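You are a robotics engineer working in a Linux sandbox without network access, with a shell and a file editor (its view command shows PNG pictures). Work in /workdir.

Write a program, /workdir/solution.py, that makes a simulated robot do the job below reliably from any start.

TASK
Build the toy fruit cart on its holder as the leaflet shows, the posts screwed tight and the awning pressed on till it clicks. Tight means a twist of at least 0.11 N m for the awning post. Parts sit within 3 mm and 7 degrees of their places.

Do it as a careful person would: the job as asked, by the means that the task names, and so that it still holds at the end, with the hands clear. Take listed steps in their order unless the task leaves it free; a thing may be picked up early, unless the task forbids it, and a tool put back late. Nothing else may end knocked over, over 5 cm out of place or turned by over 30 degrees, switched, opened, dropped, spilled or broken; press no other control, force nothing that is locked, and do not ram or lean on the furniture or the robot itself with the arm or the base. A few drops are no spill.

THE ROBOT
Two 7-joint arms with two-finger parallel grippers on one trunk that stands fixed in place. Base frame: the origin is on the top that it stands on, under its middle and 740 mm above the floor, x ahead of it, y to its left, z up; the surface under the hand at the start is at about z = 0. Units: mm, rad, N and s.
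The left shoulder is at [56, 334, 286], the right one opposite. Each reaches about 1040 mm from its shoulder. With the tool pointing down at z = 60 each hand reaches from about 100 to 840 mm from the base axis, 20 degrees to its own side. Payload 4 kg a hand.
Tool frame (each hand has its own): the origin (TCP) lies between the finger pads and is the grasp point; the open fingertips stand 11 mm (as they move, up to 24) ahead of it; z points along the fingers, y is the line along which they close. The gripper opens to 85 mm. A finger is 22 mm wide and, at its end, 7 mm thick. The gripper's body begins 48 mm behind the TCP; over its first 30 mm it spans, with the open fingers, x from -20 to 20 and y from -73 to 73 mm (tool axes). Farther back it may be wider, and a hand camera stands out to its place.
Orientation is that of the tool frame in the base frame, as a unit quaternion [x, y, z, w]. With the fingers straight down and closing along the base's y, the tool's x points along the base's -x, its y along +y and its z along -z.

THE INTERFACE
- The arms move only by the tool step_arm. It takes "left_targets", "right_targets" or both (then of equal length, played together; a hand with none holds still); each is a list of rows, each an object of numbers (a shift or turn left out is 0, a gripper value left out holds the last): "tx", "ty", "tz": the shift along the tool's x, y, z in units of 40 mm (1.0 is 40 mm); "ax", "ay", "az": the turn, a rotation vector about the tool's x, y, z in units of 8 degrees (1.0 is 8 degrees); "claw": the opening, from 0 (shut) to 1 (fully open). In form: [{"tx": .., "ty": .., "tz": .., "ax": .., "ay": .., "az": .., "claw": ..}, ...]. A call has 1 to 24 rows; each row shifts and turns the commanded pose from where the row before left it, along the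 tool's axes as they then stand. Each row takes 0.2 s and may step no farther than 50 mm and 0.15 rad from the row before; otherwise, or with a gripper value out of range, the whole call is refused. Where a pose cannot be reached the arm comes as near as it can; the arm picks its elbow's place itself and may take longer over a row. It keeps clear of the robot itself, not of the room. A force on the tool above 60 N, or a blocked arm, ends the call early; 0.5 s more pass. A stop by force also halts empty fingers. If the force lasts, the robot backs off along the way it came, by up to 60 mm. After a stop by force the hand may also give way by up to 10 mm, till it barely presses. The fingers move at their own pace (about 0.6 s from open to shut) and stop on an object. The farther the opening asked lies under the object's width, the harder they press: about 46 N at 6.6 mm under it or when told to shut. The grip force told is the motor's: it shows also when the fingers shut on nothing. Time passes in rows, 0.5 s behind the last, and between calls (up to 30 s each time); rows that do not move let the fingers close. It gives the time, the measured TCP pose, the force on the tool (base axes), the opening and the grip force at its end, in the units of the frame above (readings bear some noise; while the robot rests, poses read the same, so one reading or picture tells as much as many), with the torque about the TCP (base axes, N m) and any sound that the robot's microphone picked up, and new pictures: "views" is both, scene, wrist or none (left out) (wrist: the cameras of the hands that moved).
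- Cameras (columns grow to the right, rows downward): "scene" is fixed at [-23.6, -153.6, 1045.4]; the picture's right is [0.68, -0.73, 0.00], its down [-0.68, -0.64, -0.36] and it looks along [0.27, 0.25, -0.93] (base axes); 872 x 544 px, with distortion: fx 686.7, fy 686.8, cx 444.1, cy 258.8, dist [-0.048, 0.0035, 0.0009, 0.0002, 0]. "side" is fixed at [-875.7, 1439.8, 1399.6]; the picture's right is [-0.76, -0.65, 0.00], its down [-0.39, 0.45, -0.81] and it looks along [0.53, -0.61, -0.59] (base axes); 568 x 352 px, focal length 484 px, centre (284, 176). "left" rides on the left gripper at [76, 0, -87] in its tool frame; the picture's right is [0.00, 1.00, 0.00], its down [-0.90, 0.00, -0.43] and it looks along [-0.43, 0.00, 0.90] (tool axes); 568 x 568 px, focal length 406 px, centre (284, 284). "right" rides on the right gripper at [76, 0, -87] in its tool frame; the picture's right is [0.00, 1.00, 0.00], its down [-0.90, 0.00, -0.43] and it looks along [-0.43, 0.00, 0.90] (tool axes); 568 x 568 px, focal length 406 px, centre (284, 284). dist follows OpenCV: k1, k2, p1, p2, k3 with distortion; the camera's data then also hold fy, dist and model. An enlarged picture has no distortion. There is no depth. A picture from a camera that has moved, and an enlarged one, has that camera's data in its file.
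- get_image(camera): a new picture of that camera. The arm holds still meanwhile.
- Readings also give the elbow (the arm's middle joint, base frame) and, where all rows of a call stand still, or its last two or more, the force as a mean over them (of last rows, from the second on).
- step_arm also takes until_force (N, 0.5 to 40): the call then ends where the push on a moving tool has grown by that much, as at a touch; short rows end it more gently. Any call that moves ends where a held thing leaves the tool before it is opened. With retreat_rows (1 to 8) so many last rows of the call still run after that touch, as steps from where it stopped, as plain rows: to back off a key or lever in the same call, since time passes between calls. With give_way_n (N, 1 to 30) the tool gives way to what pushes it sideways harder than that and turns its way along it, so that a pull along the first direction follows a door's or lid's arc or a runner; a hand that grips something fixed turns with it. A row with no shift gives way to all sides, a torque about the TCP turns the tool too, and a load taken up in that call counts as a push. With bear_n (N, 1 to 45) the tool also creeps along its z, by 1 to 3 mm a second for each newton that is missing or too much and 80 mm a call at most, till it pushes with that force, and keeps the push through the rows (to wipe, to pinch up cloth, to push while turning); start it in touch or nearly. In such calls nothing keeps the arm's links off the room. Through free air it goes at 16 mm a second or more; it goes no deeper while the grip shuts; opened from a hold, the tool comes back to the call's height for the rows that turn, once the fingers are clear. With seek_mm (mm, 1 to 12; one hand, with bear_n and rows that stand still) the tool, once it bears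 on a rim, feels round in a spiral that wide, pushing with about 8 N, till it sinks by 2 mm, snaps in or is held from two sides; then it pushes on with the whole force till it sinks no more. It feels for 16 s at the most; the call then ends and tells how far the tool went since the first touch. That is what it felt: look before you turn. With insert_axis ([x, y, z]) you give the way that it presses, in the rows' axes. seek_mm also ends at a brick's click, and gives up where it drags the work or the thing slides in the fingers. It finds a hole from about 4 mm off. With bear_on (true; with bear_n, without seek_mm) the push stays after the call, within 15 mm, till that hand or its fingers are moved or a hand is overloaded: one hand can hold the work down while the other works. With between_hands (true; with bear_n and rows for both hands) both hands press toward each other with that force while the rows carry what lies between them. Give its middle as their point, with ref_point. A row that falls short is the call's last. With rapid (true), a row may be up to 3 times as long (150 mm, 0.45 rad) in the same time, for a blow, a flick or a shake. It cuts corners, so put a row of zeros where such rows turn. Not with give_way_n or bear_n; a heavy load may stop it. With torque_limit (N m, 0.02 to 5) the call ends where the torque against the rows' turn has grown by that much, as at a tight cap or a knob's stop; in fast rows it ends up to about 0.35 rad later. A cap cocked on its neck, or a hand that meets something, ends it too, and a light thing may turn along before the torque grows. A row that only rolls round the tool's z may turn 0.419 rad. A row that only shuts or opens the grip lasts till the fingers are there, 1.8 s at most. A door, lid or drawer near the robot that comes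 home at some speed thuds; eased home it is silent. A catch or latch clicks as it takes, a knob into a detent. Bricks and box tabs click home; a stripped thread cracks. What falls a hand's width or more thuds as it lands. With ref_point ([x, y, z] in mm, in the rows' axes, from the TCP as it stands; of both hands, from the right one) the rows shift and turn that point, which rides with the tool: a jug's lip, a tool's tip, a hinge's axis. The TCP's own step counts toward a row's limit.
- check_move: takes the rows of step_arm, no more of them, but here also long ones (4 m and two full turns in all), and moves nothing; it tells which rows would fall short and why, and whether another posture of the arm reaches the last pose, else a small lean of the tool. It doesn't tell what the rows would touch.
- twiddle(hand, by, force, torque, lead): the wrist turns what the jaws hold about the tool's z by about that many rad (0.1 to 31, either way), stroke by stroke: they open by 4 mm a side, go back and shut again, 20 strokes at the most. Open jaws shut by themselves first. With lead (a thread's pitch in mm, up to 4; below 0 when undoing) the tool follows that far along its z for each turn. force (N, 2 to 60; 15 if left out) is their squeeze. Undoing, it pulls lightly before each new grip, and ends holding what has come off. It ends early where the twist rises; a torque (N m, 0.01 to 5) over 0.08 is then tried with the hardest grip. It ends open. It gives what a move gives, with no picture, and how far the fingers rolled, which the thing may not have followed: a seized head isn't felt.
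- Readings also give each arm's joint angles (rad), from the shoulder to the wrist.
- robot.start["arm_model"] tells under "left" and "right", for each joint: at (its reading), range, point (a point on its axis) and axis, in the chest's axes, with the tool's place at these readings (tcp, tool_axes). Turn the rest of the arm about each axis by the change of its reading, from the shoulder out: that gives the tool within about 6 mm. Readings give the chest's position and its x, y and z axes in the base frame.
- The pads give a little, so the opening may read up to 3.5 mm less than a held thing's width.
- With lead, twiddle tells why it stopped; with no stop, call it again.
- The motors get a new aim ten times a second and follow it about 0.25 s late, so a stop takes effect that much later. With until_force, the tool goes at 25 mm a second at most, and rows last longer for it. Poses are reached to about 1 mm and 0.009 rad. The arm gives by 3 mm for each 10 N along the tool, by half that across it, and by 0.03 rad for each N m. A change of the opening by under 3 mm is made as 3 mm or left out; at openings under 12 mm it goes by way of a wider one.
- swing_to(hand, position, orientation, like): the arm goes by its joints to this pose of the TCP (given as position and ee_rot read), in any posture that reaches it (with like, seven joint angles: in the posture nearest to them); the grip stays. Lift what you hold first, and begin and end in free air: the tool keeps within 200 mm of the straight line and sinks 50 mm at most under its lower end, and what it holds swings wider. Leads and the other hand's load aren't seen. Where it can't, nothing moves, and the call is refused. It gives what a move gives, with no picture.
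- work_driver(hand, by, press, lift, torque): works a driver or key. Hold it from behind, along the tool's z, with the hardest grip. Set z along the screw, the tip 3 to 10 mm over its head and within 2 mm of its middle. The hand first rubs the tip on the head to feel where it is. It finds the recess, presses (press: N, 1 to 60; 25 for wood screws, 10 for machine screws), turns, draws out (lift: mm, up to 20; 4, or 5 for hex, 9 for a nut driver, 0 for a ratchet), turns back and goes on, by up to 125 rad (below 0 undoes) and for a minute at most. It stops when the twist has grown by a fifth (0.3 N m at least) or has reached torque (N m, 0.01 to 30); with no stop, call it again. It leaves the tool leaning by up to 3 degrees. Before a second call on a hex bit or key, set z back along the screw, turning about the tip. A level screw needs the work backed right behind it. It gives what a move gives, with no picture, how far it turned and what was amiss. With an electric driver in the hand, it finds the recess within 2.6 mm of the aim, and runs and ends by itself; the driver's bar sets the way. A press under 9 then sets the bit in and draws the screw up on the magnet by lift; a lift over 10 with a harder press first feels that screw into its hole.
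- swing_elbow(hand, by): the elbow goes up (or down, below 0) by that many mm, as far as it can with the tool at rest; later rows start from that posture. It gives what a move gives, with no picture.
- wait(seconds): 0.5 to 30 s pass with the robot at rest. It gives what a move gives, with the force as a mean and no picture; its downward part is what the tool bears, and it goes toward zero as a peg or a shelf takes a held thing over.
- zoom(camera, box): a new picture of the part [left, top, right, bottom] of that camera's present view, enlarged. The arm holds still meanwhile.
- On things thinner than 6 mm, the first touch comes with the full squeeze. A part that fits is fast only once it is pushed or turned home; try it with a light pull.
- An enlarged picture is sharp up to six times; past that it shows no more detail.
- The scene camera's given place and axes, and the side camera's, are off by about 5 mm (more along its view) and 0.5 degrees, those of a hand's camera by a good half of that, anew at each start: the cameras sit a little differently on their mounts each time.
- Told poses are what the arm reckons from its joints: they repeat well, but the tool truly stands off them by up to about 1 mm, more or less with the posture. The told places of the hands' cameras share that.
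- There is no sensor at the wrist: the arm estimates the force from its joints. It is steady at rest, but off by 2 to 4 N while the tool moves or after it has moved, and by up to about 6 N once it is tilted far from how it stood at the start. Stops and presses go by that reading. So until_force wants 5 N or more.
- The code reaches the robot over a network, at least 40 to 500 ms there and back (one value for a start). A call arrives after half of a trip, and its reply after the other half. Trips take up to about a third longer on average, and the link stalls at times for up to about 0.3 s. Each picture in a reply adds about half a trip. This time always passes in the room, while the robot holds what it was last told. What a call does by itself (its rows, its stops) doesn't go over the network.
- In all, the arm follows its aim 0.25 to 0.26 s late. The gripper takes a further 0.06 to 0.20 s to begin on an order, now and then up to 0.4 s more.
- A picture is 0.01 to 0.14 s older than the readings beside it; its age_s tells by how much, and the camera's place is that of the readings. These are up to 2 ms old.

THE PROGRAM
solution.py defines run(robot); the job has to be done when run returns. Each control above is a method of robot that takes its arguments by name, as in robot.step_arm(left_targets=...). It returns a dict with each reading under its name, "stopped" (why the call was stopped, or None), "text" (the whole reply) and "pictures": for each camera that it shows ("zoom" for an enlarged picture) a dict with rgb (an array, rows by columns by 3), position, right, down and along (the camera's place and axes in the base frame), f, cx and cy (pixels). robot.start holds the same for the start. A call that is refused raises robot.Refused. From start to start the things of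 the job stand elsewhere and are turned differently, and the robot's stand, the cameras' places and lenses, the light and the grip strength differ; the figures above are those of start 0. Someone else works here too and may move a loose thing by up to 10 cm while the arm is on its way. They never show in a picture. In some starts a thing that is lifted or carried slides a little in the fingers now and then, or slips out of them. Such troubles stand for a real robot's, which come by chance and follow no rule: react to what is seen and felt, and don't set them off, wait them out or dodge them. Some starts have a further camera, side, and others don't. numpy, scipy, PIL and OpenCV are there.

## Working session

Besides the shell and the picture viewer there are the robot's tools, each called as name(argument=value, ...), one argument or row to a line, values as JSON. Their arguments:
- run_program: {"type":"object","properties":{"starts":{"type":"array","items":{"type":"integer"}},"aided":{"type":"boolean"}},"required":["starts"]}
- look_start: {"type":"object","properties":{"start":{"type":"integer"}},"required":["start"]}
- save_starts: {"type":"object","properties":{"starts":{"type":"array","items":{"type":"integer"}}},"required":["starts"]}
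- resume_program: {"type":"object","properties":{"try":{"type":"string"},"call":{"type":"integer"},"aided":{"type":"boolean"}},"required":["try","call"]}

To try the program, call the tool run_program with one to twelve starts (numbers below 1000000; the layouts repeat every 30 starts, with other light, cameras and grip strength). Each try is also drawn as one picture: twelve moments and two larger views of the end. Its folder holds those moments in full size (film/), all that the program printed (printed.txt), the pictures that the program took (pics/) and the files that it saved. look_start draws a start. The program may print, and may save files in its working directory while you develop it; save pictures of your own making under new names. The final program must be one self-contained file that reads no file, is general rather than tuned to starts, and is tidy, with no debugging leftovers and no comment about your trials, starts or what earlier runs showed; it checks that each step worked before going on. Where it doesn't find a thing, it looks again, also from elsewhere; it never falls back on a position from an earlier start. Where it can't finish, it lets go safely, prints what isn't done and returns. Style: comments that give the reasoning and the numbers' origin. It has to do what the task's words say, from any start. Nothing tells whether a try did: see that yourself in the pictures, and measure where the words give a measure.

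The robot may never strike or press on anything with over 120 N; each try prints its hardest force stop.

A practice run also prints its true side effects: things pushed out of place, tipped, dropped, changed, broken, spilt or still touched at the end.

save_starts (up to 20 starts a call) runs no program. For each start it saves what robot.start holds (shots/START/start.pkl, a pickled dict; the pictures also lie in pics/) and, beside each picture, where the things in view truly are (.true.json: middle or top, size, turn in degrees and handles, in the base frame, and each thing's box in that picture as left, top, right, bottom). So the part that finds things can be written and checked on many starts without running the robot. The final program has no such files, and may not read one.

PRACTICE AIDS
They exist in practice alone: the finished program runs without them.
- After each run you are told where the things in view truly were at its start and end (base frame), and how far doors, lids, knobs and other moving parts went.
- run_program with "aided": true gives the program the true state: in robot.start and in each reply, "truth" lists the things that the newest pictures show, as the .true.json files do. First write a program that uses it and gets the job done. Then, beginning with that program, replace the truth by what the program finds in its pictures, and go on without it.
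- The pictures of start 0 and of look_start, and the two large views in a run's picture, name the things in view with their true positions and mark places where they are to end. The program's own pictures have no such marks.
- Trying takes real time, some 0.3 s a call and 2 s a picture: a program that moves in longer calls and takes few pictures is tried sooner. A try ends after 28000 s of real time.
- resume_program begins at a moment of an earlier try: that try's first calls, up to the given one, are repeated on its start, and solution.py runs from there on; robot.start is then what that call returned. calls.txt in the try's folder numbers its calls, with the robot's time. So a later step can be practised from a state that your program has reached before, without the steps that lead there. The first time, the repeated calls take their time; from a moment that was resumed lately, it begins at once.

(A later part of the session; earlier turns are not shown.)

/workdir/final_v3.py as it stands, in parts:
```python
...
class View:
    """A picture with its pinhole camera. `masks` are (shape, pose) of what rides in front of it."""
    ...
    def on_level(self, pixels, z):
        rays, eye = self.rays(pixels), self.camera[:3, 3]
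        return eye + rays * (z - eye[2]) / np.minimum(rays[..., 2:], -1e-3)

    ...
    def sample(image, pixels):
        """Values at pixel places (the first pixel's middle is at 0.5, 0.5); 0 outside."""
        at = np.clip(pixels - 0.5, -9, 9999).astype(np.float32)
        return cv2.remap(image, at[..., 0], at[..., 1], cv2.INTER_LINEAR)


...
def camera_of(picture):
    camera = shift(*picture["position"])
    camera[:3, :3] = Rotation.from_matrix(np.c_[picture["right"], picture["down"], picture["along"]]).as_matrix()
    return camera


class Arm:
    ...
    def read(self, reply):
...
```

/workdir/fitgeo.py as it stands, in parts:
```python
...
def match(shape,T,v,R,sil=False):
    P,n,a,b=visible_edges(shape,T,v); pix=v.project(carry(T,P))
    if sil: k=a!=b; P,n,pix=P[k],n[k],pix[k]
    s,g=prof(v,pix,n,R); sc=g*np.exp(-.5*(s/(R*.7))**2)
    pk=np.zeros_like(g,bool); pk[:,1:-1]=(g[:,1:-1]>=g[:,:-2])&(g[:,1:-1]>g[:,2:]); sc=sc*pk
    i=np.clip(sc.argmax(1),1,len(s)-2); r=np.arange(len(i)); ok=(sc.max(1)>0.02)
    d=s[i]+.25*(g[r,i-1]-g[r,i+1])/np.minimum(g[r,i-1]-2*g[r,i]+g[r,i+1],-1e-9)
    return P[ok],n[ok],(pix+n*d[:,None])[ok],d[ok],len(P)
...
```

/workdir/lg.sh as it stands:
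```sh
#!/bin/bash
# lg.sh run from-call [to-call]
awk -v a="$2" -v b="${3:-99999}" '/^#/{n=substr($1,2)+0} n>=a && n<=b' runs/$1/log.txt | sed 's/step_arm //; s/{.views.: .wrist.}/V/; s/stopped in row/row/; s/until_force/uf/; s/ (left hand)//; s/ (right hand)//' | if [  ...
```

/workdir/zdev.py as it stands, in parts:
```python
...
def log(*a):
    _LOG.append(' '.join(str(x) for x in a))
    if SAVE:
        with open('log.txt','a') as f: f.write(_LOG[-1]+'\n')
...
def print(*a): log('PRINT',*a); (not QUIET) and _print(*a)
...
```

View /workdir/v/s367.png

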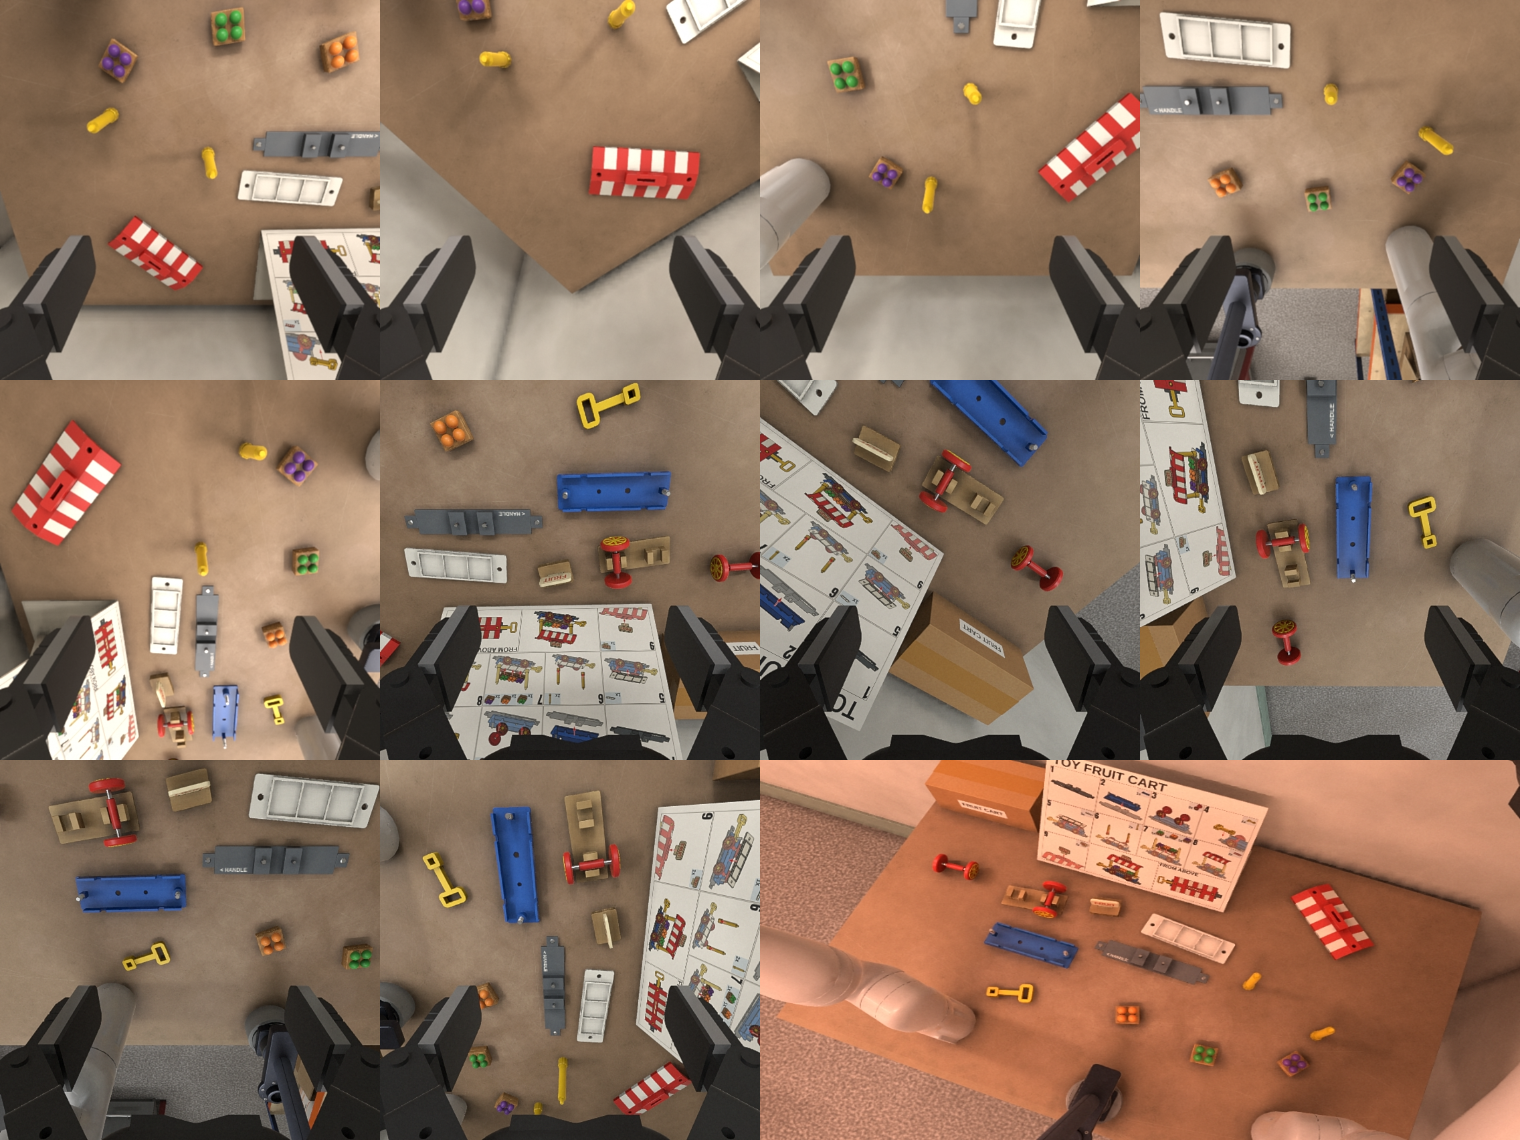

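View /workdir/v/s368.png

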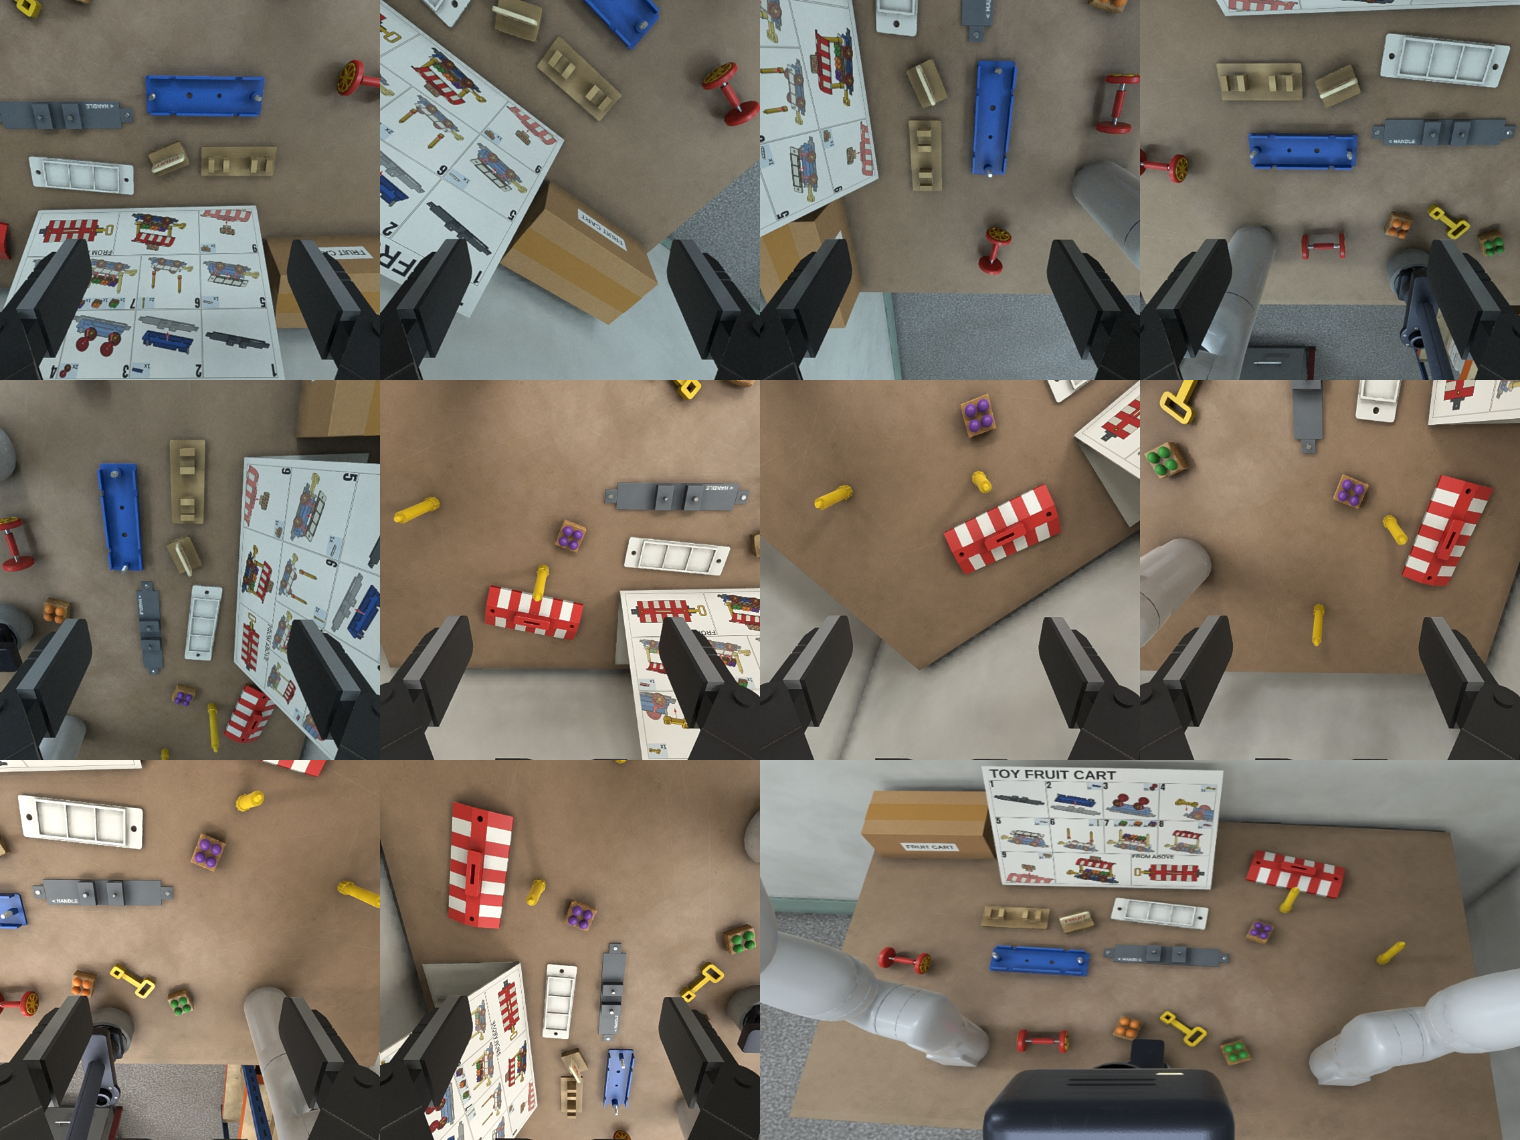

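```bash
cd /workdir && nproc && cat > q26.py <<'E'
import os; os.environ['OMP_NUM_THREADS']='1'
exec(open('/workdir/final_v3.py').read())
import glob,json,pickle
from multiprocessing import Pool
def load(f):
    d=json.load(open(f[:-4]+'.json')); d['rgb']=cv2.imread(f)[...,::-1]; return d
def chroma(f):
    p=load(f); v=View(p,camera_of(p)); px=v.sample(v.rgb,v.grid)+1
    ahead=np.all(np.abs(v.on_level(v.grid,0)-(300,0,0))<(300,450,1),axis=-1)&(px.mean(-1)>45)&(px.max(-1)<250)
    return np.log(px[ahead][:,[0,2]]/px[ahead][:,1:2]),px[ahead].mean(-1),v.table
def peak(c):
    h,xs,ys=np.histogram2d(c[:,0],c[:,1],bins=100,range=[[-1,1],[-1,1]]); h=cv2.GaussianBlur(h,(0,0),1.2); i,j=np.unravel_index(h.argmax(),h.shape); m=np.array([xs[i],ys[j]])+0.01
    for _ in range(3): m=np.median(c[norm(c-m,axis=1)<0.07],0)
    return m
def one(d):
    out={}
    for cam in('left','right','scene'):
        fs=sorted(glob.glob(f'{d}/pics/*_{cam}.png'))
        fs=fs[1:6] if cam!='scene' else fs[:2]
        if not fs: continue
        cs=[chroma(f) for f in fs]; m=peak(np.vstack([c[0] for c in cs]))
        per=[peak(c[0]) if len(c[0])>100 else m*np.nan for c in cs]
        out[cam]=(m,np.array(per),np.array([np.log(c[2][[0,2]]/c[2][1]) for c in cs]),[np.median(c[1][norm(c[0]-m,axis=1)<0.08]) for c in cs])
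    return d,out
if __name__=='__main__':
    best={}
    for d in sorted(glob.glob('runs/0[3-6]*_start*')):
        if glob.glob(d+'/pics/027_scene.png'): best[int(d.split('start')[1])]=d
    with Pool(4) as p: R=p.map(one,list(best.values()))
    pickle.dump(R,open('casts.pkl','wb')); print(len(R))
E
timeout 550 python3 q26.py && python3 - <<'E'
import pickle,numpy as np
np.set_printoptions(precision=2,suppress=True,linewidth=200)
R=pickle.load(open('/workdir/casts.pkl','rb'))
for cam in('left','right','scene'):
    M=np.array([o[cam][0] for d,o in R]); print(cam,np.percentile(M,[0,2,10,50,90,98,100],axis=0).T)
    S=np.array([np.nanmax(np.abs(o[cam][1]-o[cam][0]),0) for d,o in R]); print('  per view spread',np.percentile(S,[50,90,98,100],axis=0).T)
    L=np.array([o[cam][3] for d,o in R]); print('  light',np.nanpercentile(L,[0,2,50,98,100]))
for d,o in R:
    for cam in o:
        m,per,old,l=o[cam]
        if np.abs(old-m).max()>0.05: print(d[5:],cam,m,'old off',np.abs(old-m).max(1),'per',np.abs(per-m).max(1))
E
```

```text
2
60
left [[ 0.06  0.1   0.15  0.18  0.21  0.22  0.23]
 [-0.25 -0.24 -0.22 -0.19 -0.16 -0.14 -0.13]]
  per view spread [[0.01 0.01 0.16 0.16]
 [0.01 0.02 0.15 0.15]]
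  light [ 83.46  86.89 106.69 132.46 167.14]
right [[ 0.1   0.13  0.15  0.19  0.23  0.24  0.26]
 [-0.28 -0.27 -0.26 -0.22 -0.18 -0.17 -0.14]]
  per view spread [[0.01 0.03 0.03 0.04]
 [0.01 0.04 0.05 0.05]]
  light [ 92.22  97.73 118.98 146.9  161.99]
scene [[ 0.11  0.13  0.15  0.19  0.23  0.3   0.53]
 [-0.41 -0.3  -0.24 -0.21 -0.18 -0.16 -0.16]]
  per view spread [[0. 0. 0. 0.]
 [0. 0. 0. 0.]]
  light [ 85.41  87.85 103.98 116.34 118.73]
062_start367 scene [ 0.53 -0.41] old off [0.22 0.23] per [0. 0.]
062_start368 left [ 0.06 -0.13] old off [0.12 0.12 0.12 0.12 0.19] per [0.   0.01 0.02 0.01 0.01]
```

```bash
cd /workdir && python3 - <<'E'
import glob,re,collections
C=collections.defaultdict(list)
for p in sorted(glob.glob('runs/0[3-6]*/log.txt')):
    L=open(p).read().split('\n')
    for i,l in enumerate(L):
        m=re.match(r'!! TROUBLE the (\w+) slipped',l)
        if m:
            n=m.group(1); inj=any('INJECTED' in s for s in L[max(0,i-3):i])
            for s in L[i+1:]:
                k=re.match(r'== (move_aside|take) '+n+r'\[(\S+) (\S+) (\S+) y\S+ t(\S+)\]',s)
                if k: C[n].append(f"{p[5:8]}_{p[14:-8]}{'i' if inj else ''}:z{float(k.group(4)):.0f}t{float(k.group(5)):.0f}"); break
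for n in C: print(n,len(C[n]),' '.join(C[n]))
E
W=170 ./lg.sh 062_start357 92 122 | grep -v "swung\|anyhow\|flat " | head -70
python3 - <<'E'
import glob,cv2,numpy as np
fs=sorted(glob.glob('/workdir/runs/061_start357/pics/*.png')); print(len(fs))
fs=fs[-60:-42]
ims=[cv2.putText(cv2.resize(cv2.imread(f),(260,260)),f.split('/')[-1][:3],(3,15),0,0.5,(0,255,255),1) for f in fs]
cv2.imwrite('/workdir/v/m.png',np.vstack([np.hstack(ims[i:i+6]) for i in (0,6,12)]))
E
```

```text
chassis 5 032_2i:z4t2 032_7i:z-0t0 048_303:z9t5 060_349:z0t0 060_351:z2t1
wheels 9 032_2i:z24t0 032_2i:z36t17 032_7i:z25t0 032_7i:z25t0 034_45:z26t0 040_212:z26t0 053_313:z25t0 060_348:z27t3 060_352:z25t0
handle 4 032_2i:z1t0 032_7i:z0t1 041_247:z-0t1 062_357:z12t90
deck 7 032_2i:z1t0 032_7i:z1t0 038_237:z0t0 040_237:z0t0 048_302:z30t18 053_313:z0t0 058_346:z1t0
post 23 032_2i:z60t59 032_7i:z-0t0 032_7i:z0t0 033_16:z11t88 040_212:z11t88 040_212:z0t0 041_240i:z-0t0 041_241i:z0t0 041_243i:z-0t0 041_247i:z-0t0 041_250i:z0t0 041_253i:z-0t0 046_244i:z0t0 046_246i:z1t0 046_249i:z-0t0 046_252i:z-0t0 048_300:z0t0 048_305:z1t0 048_305:z0t0 048_306:z0t0 053_319:z-0t0 058_346:z0t0 060_351:z12t88
purple 5 032_7i:z21t90 046_244i:z29t1 046_246i:z22t89 046_249i:z1t0 046_252i:z29t0
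orange 2 032_7i:z0t1 058_346:z1t1
green 13 032_7i:z1t0 034_56:z1t0 038_220:z1t0 040_223:z20t89 040_223:z20t89 040_223:z21t89 040_223:z-0t1 041_240i:z30t1 041_243i:z1t0 041_247i:z1t0 041_247:z1t0 041_250i:z20t89 041_253i:z27t68
awning 7 032_7i:z-0t0 038_211:z1t0 040_223:z0t0 040_237:z0t0 050_306:z0t0 058_346:z-0t0 060_352:z0t0
sign 11 032_7i:z5t86 041_240i:z5t86 041_247i:z4t88 041_250i:z1t83 041_253i:z1t86 044_247:z2t90 045_250:z4t88 046_246i:z6t78 046_249i:z2t86 046_252i:z41t1 060_352:z11t50
#92 right n23 V t=262 [280.6 79.9 119.0 y89.8 t0.7] w10.0 F[ 1.   0.2 -0.9]  
   see_load wheels [245.7 77.9 85.8 y90.7 t0.5] d[ 0.99 -0.75  0.07 -0.14  0.33 -0.82] share 0.87 score 144.11 fit27
   see_cart guide [245.9 128.5 16.2 y-89.8 t0.0] d[ 1.19 -1.21  0.2   0.04  0.02  0.49] share 0.76 score 133.99 fit29
#93 right n3  t=264 [282.0 80.4 93.1 y89.3 t0.5] w10.0 F[1.5 0.2 0.4]  
#94 right n4 {'uf': 12, 'views': 'wrist'} t=265 [280.7 80.3 80.1 y89.3 t0.5] w10.0 F[ 1.1  0.5 -0.5]  
   see_load wheels [245.7 78.5 47.3 y90.1 t0.2] d[ 0.28 -0.23 -0.09 -0.21  0.09  0.02] share 0.79 score 121.10 fit30
#95 right n2  t=267 [280.9 80.5 76.9 y89.4 t1.1] w10.0 F[ 0.4  0.6 -1.2]  
== insert wheels  
#96 right n8 {'uf': 6} t=269 [281.1 80.3 62.7 y89.4 t1.0] w10.0 F[-0.8 -1.4  4. ]  
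#97 get_image right n0 {'camera': 'right'}
   see_load wheels [246.0 78.8 30.0 y89.9 t0.5] d[ 0.13  0.09 -0.04  0.08  0.04  0.33] share 0.66 score 96.30 fit32
#98 right n1  t=271 [281.0 80.5 62.9 y89.4 t0.9] w13.5 F[-0.6 -0.9 -0.9]  
#99 right n3  t=272 [281.4 80.6 69.1 y89.4 t1.0] w13.5 F[-0.2 -0.3  0.3]  
#100 right n4 V t=274 [281.4 80.0 104.6 y89.4 t0.9] w13.5 F[ 1.9 -1.  -1.4]  
   sits_right wheels [245.7 79.3 30.4 y89.8 t0.3] d[-0.33  0.82  0.22 -0.1  -0.28 -0.4 ] share 0.67 score 145.50 fit34
== fit 3
== move_aside handle[105.4 64.2 -0.0 y113.2 t0.0] handle
== take handle[105.4 64.2 -0.0 y113.2 t0.0] right lean16 pitch0 flip0 ((0, 0, 7.4), 4.4, 0, 21.8) o35.8
#101 right n15 V t=279 [102.5 70.3 61.9 y113.1 t16.2] w35.6 F[-0.2 -0.9 -0.7]   cpu2
   sight handle [91.0 51.2 -0.1 y114.9 t0.1] d[-13.5  -12.61  -0.15   0.13  -0.08   1.7 ] share 0.02 score 8.24 fit35
== find_again handle[105.4 64.2 -0.0 y113.2 t0.0]
== find_near handle[105.4 64.2 -0.0 y113.2 t0.0] 
#102 right n12 V t=283 [158.7 1.6 230.2 y133.7 t0.2] w85.3 F[ 1.2 -1.6 -1.4]  
#103 right n19 V t=287 [127.6 85.7 229.9 y-99.2 t0.0] w85.3 F[ 0.2  0.4 -0.4]  
#104 right n24  t=293 [67.3 -64.8 239.9 y27.6 t15.0] w85.3 F[ 0.8 -1.2 -1. ]  
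#105 right n2 V t=294 [67.3 -64.6 240.6 y27.7 t14.8] w85.3 F[ 1.1 -1.3 -0.5]  
   find_near handle [104.5 64.0 0.3 y113.2 t0.2] d[-0.87 -0.25  0.2   0.15  0.06 -0.06] share 0.00 score 10.13 fit43
   find_near handle [56.2 79.5 -0.3 y113.9 t0.5] d[-0.16  0.17 -0.15 -0.12 -0.53  0.39] share 0.76 score 358.70 fit44
== fit 3
== move_aside handle[56.2 79.4 -0.3 y113.9 t0.5] handle
== take handle[56.2 79.4 -0.3 y113.9 t0.5] right lean-24 pitch0 flip180 ((0, 0, 7.4), 4.4, 0, 21.8) o35.8
#106 right n24  t=304 [52.6 87.7 124.5 y-66.3 t24.5] w35.9 F[ 0.5  0.  -0.4]   cpu4
#107 right n4 V t=306 [52.8 87.8 60.9 y-66.3 t24.3] w35.9 F[ 0.  -1.3  0. ]  
   sight handle [55.6 81.0 0.4 y113.7 t0.1] d[-0.71  1.52  0.46 -0.09  0.05 -0.26] share 0.98 score 165.30 fit45
#108 right n1  t=307 [51.4 89.7 49.4 y-65.9 t24.3] w35.9 F[ 0.2  0.2 -1.1]  
#109 right n5 {'uf': 10} t=308 [51.6 89.9 29.5 y-66.6 t24.0] w35.9 F[-0.2 -0.1  0.7]  
#110 right n1  t=309 [51.5 89.9 29.3 y-66.6 t24.0] w21.9 F[-0.3 -0.2  0.6]  
#111 right n5  t=311 [51.6 89.7 47.3 y-66.6 t23.9] w21.9 F[-0.4 -1.9 -0.3]  
== set_down 
#112 right n24  t=314 [73.2 89.0 85.7 y-68.0 t12.0] w0.0 F[-0.9 -0.4 -0.2] row 6: the held thing left the tool 
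!! TROUBLE the handle slipped out of the fingers
PRINT Trouble: the handle slipped out of the fingers
== find_again handle[74.4 85.6 55.4 y112.1 t11.9]
== find_near handle[74.4 85.6 55.4 y112.1 t11.9] 
#113 right n24  t=320 [123.8 34.1 229.1 y160.6 t1.6] w84.8 F[-0.7  1.1  0.3]  
#114 right n5 V t=321 [130.8 25.0 230.3 y139.0 t0.2] w84.8 F[-0.3 -0.4 -0.4]  
#115 right n19 V t=326 [90.7 105.9 229.8 y-94.1 t0.0] w84.8 F[ 1.2 -1.4 -0.3]  
#116 right n24  t=332 [72.9 -0.3 254.2 y27.8 t0.1] w84.8 F[-0.7 -0.1 -0.9]  
#117 right n3 V t=333 [73.3 -0.5 229.4 y27.7 t0.0] w84.8 F[ 0.   0.4 -0.9]  
   find_near handle [74.3 85.4 53.4 y112.6 t10.6] d[ 0.15 -0.1  -1.18 -1.21 -0.67  0.46] share 0.00 score 13.46 fit51
   find_near handle [69.4 122.3 1.5 y145.6 t3.4] d[-0.19 -0.57  1.64 -2.98  1.65  0.44] share 0.23 score 106.67 fit52
== inspect
#118 right n24  t=342 [236.3 109.5 289.6 y-127.9 t0.3] w84.8 F[ 0.1 -0.7 -1.5]   cpu3
#119 right n15 V t=345 [307.9 128.7 137.2 y-179.7 t0.1] w84.8 F[0.7 0.1 0.3]  
#120 right n24  t=351 [194.1 130.2 141.6 y-14.8 t0.5] w84.8 F[ 1.6 -0.2 -0.1]  
#121 right n6 V t=353 [184.2 128.7 135.8 y-0.2 t0.3] w84.8 F[-0.3  0.  -0.2]  
   see_cart guide [246.1 129.1 16.1 y-89.9 t0.1] d[ 1.35 -0.56  0.1  -0.02 -0.07  0.42] share 0.70 score 236.28 fit53
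   sits_right chassis [246.1 129.1 16.1 y-89.9 t0.1] d[-0.02  0.02 -0.03 -0.03  0.02  0.03] share 0.68 score 235.23 fit54
   sits_right wheels [245.8 79.4 30.1 y89.9 t0.1] d[-0.33  0.3  -0.03  0.13  0.01 -0.26] share 0.66 score 279.94 fit55
   sits_right wheels [246.0 178.9 30.0 y90.0 t0.1] d[-0.01 -0.14 -0.05 -0.09  0.04 -0.08] share 0.67 score 291.80 fit56
== fit 3
== move_aside handle[65.2 116.2 11.9 y139.9 t89.5] handle
== draw_out handle[65.2 116.2 11.9 y139.9 t89.5]
!! TROUBLE there was no room to take the handle
PRINT Trouble: there was no room to take the handle
== find_again handle[65.2 116.2 11.9 y139.9 t89.5]
== find_near handle[65.2 116.2 11.9 y139.9 t89.5] 
#122 right n24  t=359 [152.5 91.2 230.6 y-147.1 t0.3] w84.8 F[ 1.4 -0.2 -0.7]  
152
```

View /workdir/v/m.png

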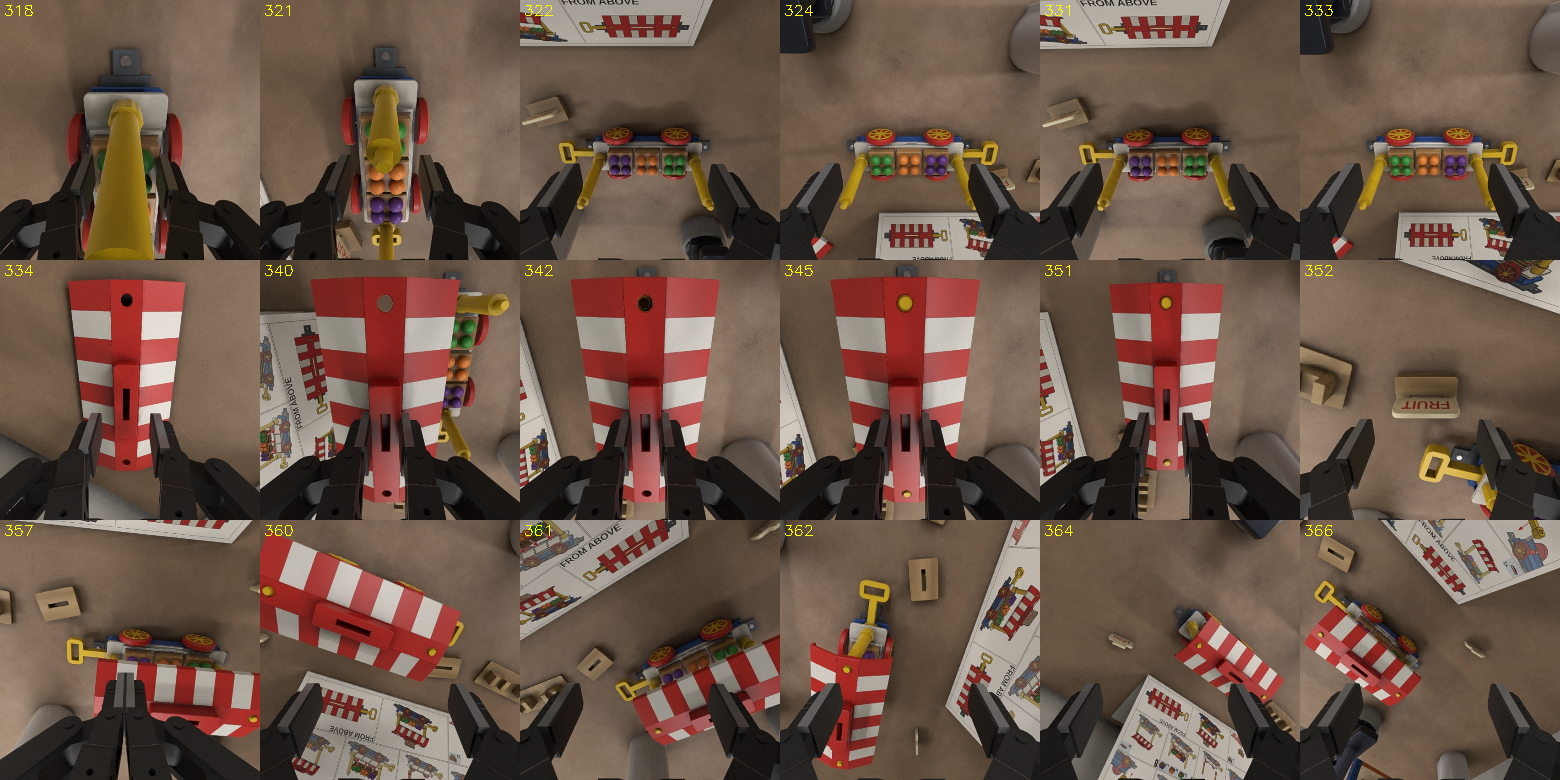

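save_starts(
  starts=[1000,1001,1002,1003,1004,1005,1006,1007,1008,1009,1010,1011,1012,1013,1014,1015,1016,1017,1018,1019],
)

```text
shots/1000: start.pkl, pics/000_scene.true.json, pics/000_right.true.json, pics/000_left.true.json, pics/000_side.true.json
shots/1001: start.pkl, pics/000_scene.true.json, pics/000_right.true.json, pics/000_left.true.json, pics/000_side.true.json
shots/1002: start.pkl, pics/000_scene.true.json, pics/000_right.true.json, pics/000_left.true.json, pics/000_side.true.json
shots/1003: start.pkl, pics/000_scene.true.json, pics/000_right.true.json, pics/000_left.true.json, pics/000_side.true.json
shots/1004: start.pkl, pics/000_scene.true.json, pics/000_right.true.json, pics/000_left.true.json, pics/000_side.true.json
shots/1005: start.pkl, pics/000_scene.true.json, pics/000_right.true.json, pics/000_left.true.json, pics/000_side.true.json
shots/1006: start.pkl, pics/000_scene.true.json, pics/000_right.true.json, pics/000_left.true.json, pics/000_side.true.json
shots/1007: start.pkl, pics/000_scene.true.json, pics/000_right.true.json, pics/000_left.true.json, pics/000_side.true.json
shots/1008: start.pkl, pics/000_scene.true.json, pics/000_right.true.json, pics/000_left.true.json, pics/000_side.true.json
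shots/1009: start.pkl, pics/000_scene.true.json, pics/000_right.true.json, pics/000_left.true.json, pics/000_side.true.json
shots/1010: start.pkl, pics/000_scene.true.json, pics/000_right.true.json, pics/000_left.true.json, pics/000_side.true.json
shots/1011: start.pkl, pics/000_scene.true.json, pics/000_right.true.json, pics/000_left.true.json, pics/000_side.true.json
shots/1012: start.pkl, pics/000_scene.true.json, pics/000_right.true.json, pics/000_left.true.json, pics/000_side.true.json
shots/1013: start.pkl, pics/000_scene.true.json, pics/000_right.true.json, pics/000_left.true.json, pics/000_side.true.json
shots/1014: start.pkl, pics/000_scene.true.json, pics/000_right.true.json, pics/000_left.true.json, pics/000_side.true.json
shots/1015: start.pkl, pics/000_scene.true.json, pics/000_right.true.json, pics/000_left.true.json, pics/000_side.true.json
shots/1016: start.pkl, pics/000_scene.true.json, pics/000_right.true.json, pics/000_left.true.json, pics/000_side.true.json
shots/1017: start.pkl, pics/000_scene.true.json, pics/000_right.true.json, pics/000_left.true.json, pics/000_side.true.json
shots/1018: start.pkl, pics/000_scene.true.json, pics/000_right.true.json, pics/000_left.true.json, pics/000_side.true.json
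shots/1019: start.pkl, pics/000_scene.true.json, pics/000_right.true.json, pics/000_left.true.json, pics/000_side.true.json
```

```bash
cd /workdir && ls && wc -l src/*.py && cat src/a_base.py
```

```text
a1.py
ba.py
build.py
bv.py
c1.py
c2.py
cases
casts.pkl
cs.py
cs2.py
d1.py
d2.py
dev.py
e1.py
e2.py
e3.py
e4.py
e5.py
e6.py
e7.py
ed.py
ex.py
ex2.py
explib.py
final_v1.py
final_v2.py
final_v3.py
fitgeo.py
geo.py
grid.py
js.py
lg.sh
m1.py
mkcases.py
mksnap.py
montage.py
o1.py
p1.py
pics
pk.py
q1.py
q10.py
q11.py
q12.py
q13.py
q14.py
q15.py
q16.py
q17.py
q18.py
q19.py
q2.py
q20.py
q21.py
q22.py
q23.py
q24.py
q25.py
q26.py
q3.py
q4.py
q5.py
q6.py
q7.py
q8.py
q9.py
r1.py
recs.py
rect.py
refit.py
rp.py
runs
s1.py
s2.py
s3.py
s4.py
sf.py
sg.py
sg2.py
sg3.py
shots
sl.py
sl2.py
sl3.py
solution.py
src
st.sh
start0
t1.py
t10.py
t2.py
t3.py
t4.py
t5.py
t6.py
t7.py
t8.py
t9.py
tc.py
truth.py
tt.py
v
x1.py
x2.py
x3.py
x4.py
x_press.py
x_scan.py
x_self.py
x_survey.py
zdev.py
   231 src/a_base.py
   140 src/b_models.py
   528 src/c_vision.py
   172 src/d_arm.py
   140 src/e_world.py
   288 src/f_plan.py
   676 src/g_job.py
  2175 total
"""Builds the toy fruit cart on its holder.

The leaflet's order is: chassis, two wheel sets, handle, deck, two posts, three punnets, awning, sign.

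Every thing of the job has a model made of convex solids. A thing is found by its paints and then measured
by fitting the model's edges to a hand camera's picture. One arm works at a time while the other is parked.
Each part is looked at before it is grasped, measured in the fingers in the same picture as the cart (so that
the errors of arm and camera cancel), lowered by touch, and measured once more after it is let go. What was
moved or dropped is searched for, set upright if need be, and taken anew; what has strayed within its play on
the cart is pushed back into line.
"""

import math
from functools import cached_property, lru_cache
from itertools import cycle, islice, product
from typing import NamedTuple

import cv2
import numpy as np
from numpy.linalg import inv, norm
from scipy.spatial import ConvexHull, cKDTree
from scipy.spatial.transform import Rotation


# ---------------------------------------------------------------- poses
# A pose is a 4 x 4 matrix. Lengths are in mm, angles in degrees unless a name says otherwise.

def shift(x=0.0, y=0.0, z=0.0):
    pose = np.eye(4)
    pose[:3, 3] = x, y, z
    return pose


def turn(x=0.0, y=0.0, z=0.0):
    """The rotation with this rotation vector."""
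    pose = np.eye(4)
    pose[:3, :3] = cv2.Rodrigues(np.radians([x, y, z]))[0]
    return pose


def twist(six):
    return shift(*six[:3]) @ turn(*six[3:])


def untwist(pose):
    return np.r_[pose[:3, 3], Rotation.from_matrix(pose[:3, :3]).as_rotvec(degrees=True)]


def lifted(pose, by):
    return shift(z=by) @ pose


def distance(a, b):
    """How far apart two poses are, in mm and in degrees."""
    return norm(a[:3, 3] - b[:3, 3]), norm(untwist(inv(a) @ b)[3:])


def between(start, goal, mm, degrees):
    """Poses on the straight way from start to goal, in steps of at most so many mm and degrees."""
    count = math.ceil(max(*np.divide(distance(start, goal), (mm, degrees)), 1e-3))
    way = untwist(inv(start) @ goal)
    return [start @ twist(way * (k + 1) / count) for k in range(count)]


def carry(pose, points):
    return np.asarray(points, float) @ pose[:3, :3].T + pose[:3, 3]


def unit(vectors):
    return vectors / np.maximum(norm(vectors, axis=-1, keepdims=True), 1e-9)


def heading(pose):
    return math.degrees(math.atan2(pose[1, 0], pose[0, 0]))


def angle_between(a, b):
    return math.degrees(math.acos(np.clip(np.dot(unit(np.asarray(a)), unit(np.asarray(b))), -1, 1)))


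def tilt(pose):
    return angle_between(pose[:3, 2], (0, 0, 1))


DOWN = turn(y=180)      # the tool's fingers straight down, closing along the base's y


def over(x, y, z, yaw):
    """The tool's pose at this place, with the fingers down."""
    return shift(x, y, z) @ turn(z=yaw) @ DOWN


# ---------------------------------------------------------------- solids

class Solid:
    """A convex solid of one paint, less some convex holes."""

    def __init__(self, points, paint=None, holes=()):
        self.hull = ConvexHull(points)
        self.corners = self.hull.points[self.hull.vertices]
        self.planes = np.unique(self.hull.equations.round(5), axis=0)
        self.middle = (self.corners.min(0) + self.corners.max(0)) / 2
        self.radius = norm(self.corners - self.middle, axis=1).max()
        self.paint = paint
        self.holes = [Solid(hole) for hole in holes]

    def edges(self, spacing):
        """Points along the edges, each as a row: place, direction, and the normals of its two faces."""
        hull, rows = self.hull, []
        normals = hull.equations[:, :3]
        for face, (corners, neighbours) in enumerate(zip(hull.simplices, hull.neighbors)):
            for k, other in enumerate(neighbours):
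                if other > face and normals[face] @ normals[other] < 0.9999:
                    a, b = hull.points[np.delete(corners, k)]
                    count = max(1, round(norm(b - a) / spacing))
                    rest = np.r_[unit(b - a), normals[face], normals[other]]
                    rows += [np.r_[a + (b - a) * (i + 0.5) / count, rest] for i in range(count)]
        return rows + [row for hole in self.holes for row in hole.edges(spacing)]

    def span(self, eye, rays, swell=0.0):
        """How far along each ray it enters and leaves the solid, and the faces there."""
        normals = self.planes[:, :3]
        slope = rays @ normals.T
        slope[np.abs(slope) < 1e-9] = 1e-9
        far = (swell - normals @ eye - self.planes[:, 3]) / slope
        entering, leaving = np.where(slope < 0, far, -np.inf), np.where(slope > 0, far, np.inf)
        return entering.max(1), leaving.min(1), normals[entering.argmax(1)], normals[leaving.argmin(1)]

    def gap(self, points):
        """A lower bound of each point's distance from the solid; below 0 inside."""
        return (points @ self.planes[:, :3].T + self.planes[:, 3]).max(1)


class Shape:
    """A rigid thing made of solids."""

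    def __init__(self, *solids, spacing=6):
        self.solids, self.spacing = solids, spacing
        self.corners = np.vstack([solid.corners for solid in solids])
        self.middle = (self.corners.min(0) + self.corners.max(0)) / 2
        self.radius = norm(self.corners - self.middle, axis=1).max()

    @cached_property
    def edges(self):
        return np.array([row for solid in self.solids for row in solid.edges(self.spacing)])

    @cached_property
    def skin(self):
        """Corners and edge points, thinned out, for telling distances."""
        points = np.vstack([self.corners, self.edges[:, :3]])
        return points[np.unique((points / max(3, self.spacing)).round(), axis=0, return_index=True)[1]]

    def cast(self, eye, rays, swell=0.0):
        """What unit rays from the eye meet first: distance (inf for nothing), normal and paint."""
        far = np.full(len(rays), np.inf)
        normal, paint = np.zeros((len(rays), 3)), np.full(len(rays), "", "U8")
        for solid in self.solids:
            to = solid.middle - eye
            near = np.flatnonzero(to @ to - (rays @ to) ** 2 < (solid.radius + 2 * swell + 0.1) ** 2)
            if not len(near):
                continue
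            enter, leave, face, _ = solid.span(eye, rays[near], swell)
            for hole in solid.holes:
                start, end, _, wall = hole.span(eye, rays[near], 0.02 + swell)
                inside = (start <= enter) & (enter < end)
                enter, face = np.where(inside, end, enter), np.where(inside[:, None], -wall, face)
            first = (enter < leave) & (enter > 0) & (enter < far[near])
            hit = near[first]
            far[hit], normal[hit], paint[hit] = enter[first], face[first], solid.paint or ""
        return far, normal, paint

    def gap(self, points, within=40.0):
        """The least distance of any of the points from the shape, up to `within`."""
        least = within
        points = points[norm(points - self.middle, axis=1) < self.radius + within]
        for solid in self.solids:
            near = points[norm(points - solid.middle, axis=1) < solid.radius + least]
            if len(near):
                least = min(least, solid.gap(near).min())
        return least


def joined(members):
    """One shape made of some (shape, pose)."""
    return Shape(*[Solid(carry(pose, solid.corners), solid.paint, [carry(pose, hole.corners) for hole in solid.holes])
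                   for shape, pose in members for solid in shape.solids], spacing=members[0][0].spacing)


def bottom(shape, pose):
    return carry(pose, shape.corners)[:, 2].min()


def clearance(these, those, within=30.0):
    """The least distance between two lists of (shape, pose), up to `within`; below 0 where they overlap."""
    for a, pose_a in these:
        for b, pose_b in those:
            if norm(carry(pose_a, a.middle) - carry(pose_b, b.middle)) < a.radius + b.radius + within:
                within = a.gap(carry(inv(pose_a) @ pose_b, b.skin), within)
                within = b.gap(carry(inv(pose_b) @ pose_a, a.skin), within)
                if within < -5:
                    return within
    return within


def block(x, y, z, corner=0.0):
    """Corner points of a box with rounded upright edges. A single number stands for -it to +it."""
    (x0, x1), (y0, y1), z = [sorted(v) if np.ndim(v) else (-v, v) for v in (x, y, z)]
    arc = np.radians(np.linspace(0, 90, 5 if corner else 1))
    return np.array([(cx - sx * corner * (1 - math.cos(a)), cy - sy * corner * (1 - math.sin(a)), h)
                     for cx, sx in ((x0, -1), (x1, 1)) for cy, sy in ((y0, -1), (y1, 1))
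                     for a in arc for h in z])


def turned(profile, at=(0, 0, 0), sides=24):
    """Corner points of an upright body of revolution with this profile of (radius, height)."""
    around = np.linspace(0, 2 * np.pi, sides, endpoint=False)
    return np.array([(r * math.cos(a), r * math.sin(a), h) for r, h in profile for a in around]) + at


def rod(radius, z0, z1, x=0.0, chamfer=0.0):
    profile = [(radius, z0), (radius, z1 - chamfer), (radius - chamfer, z1)]
    return turned(profile, (x, 0, 0))


def ball(radius, at):
    return turned([(radius * math.cos(a), radius * math.sin(a)) for a in np.radians(np.arange(-80, 81, 20))], at, 18)


def extruded(outline, axis, ends):
    """Corner points of a prism along this axis (0 or 1) with an outline of (other axis, height)."""
    return np.array([(end, a, h) if axis == 0 else (a, end, h) for a, h in outline for end in ends], float)
```

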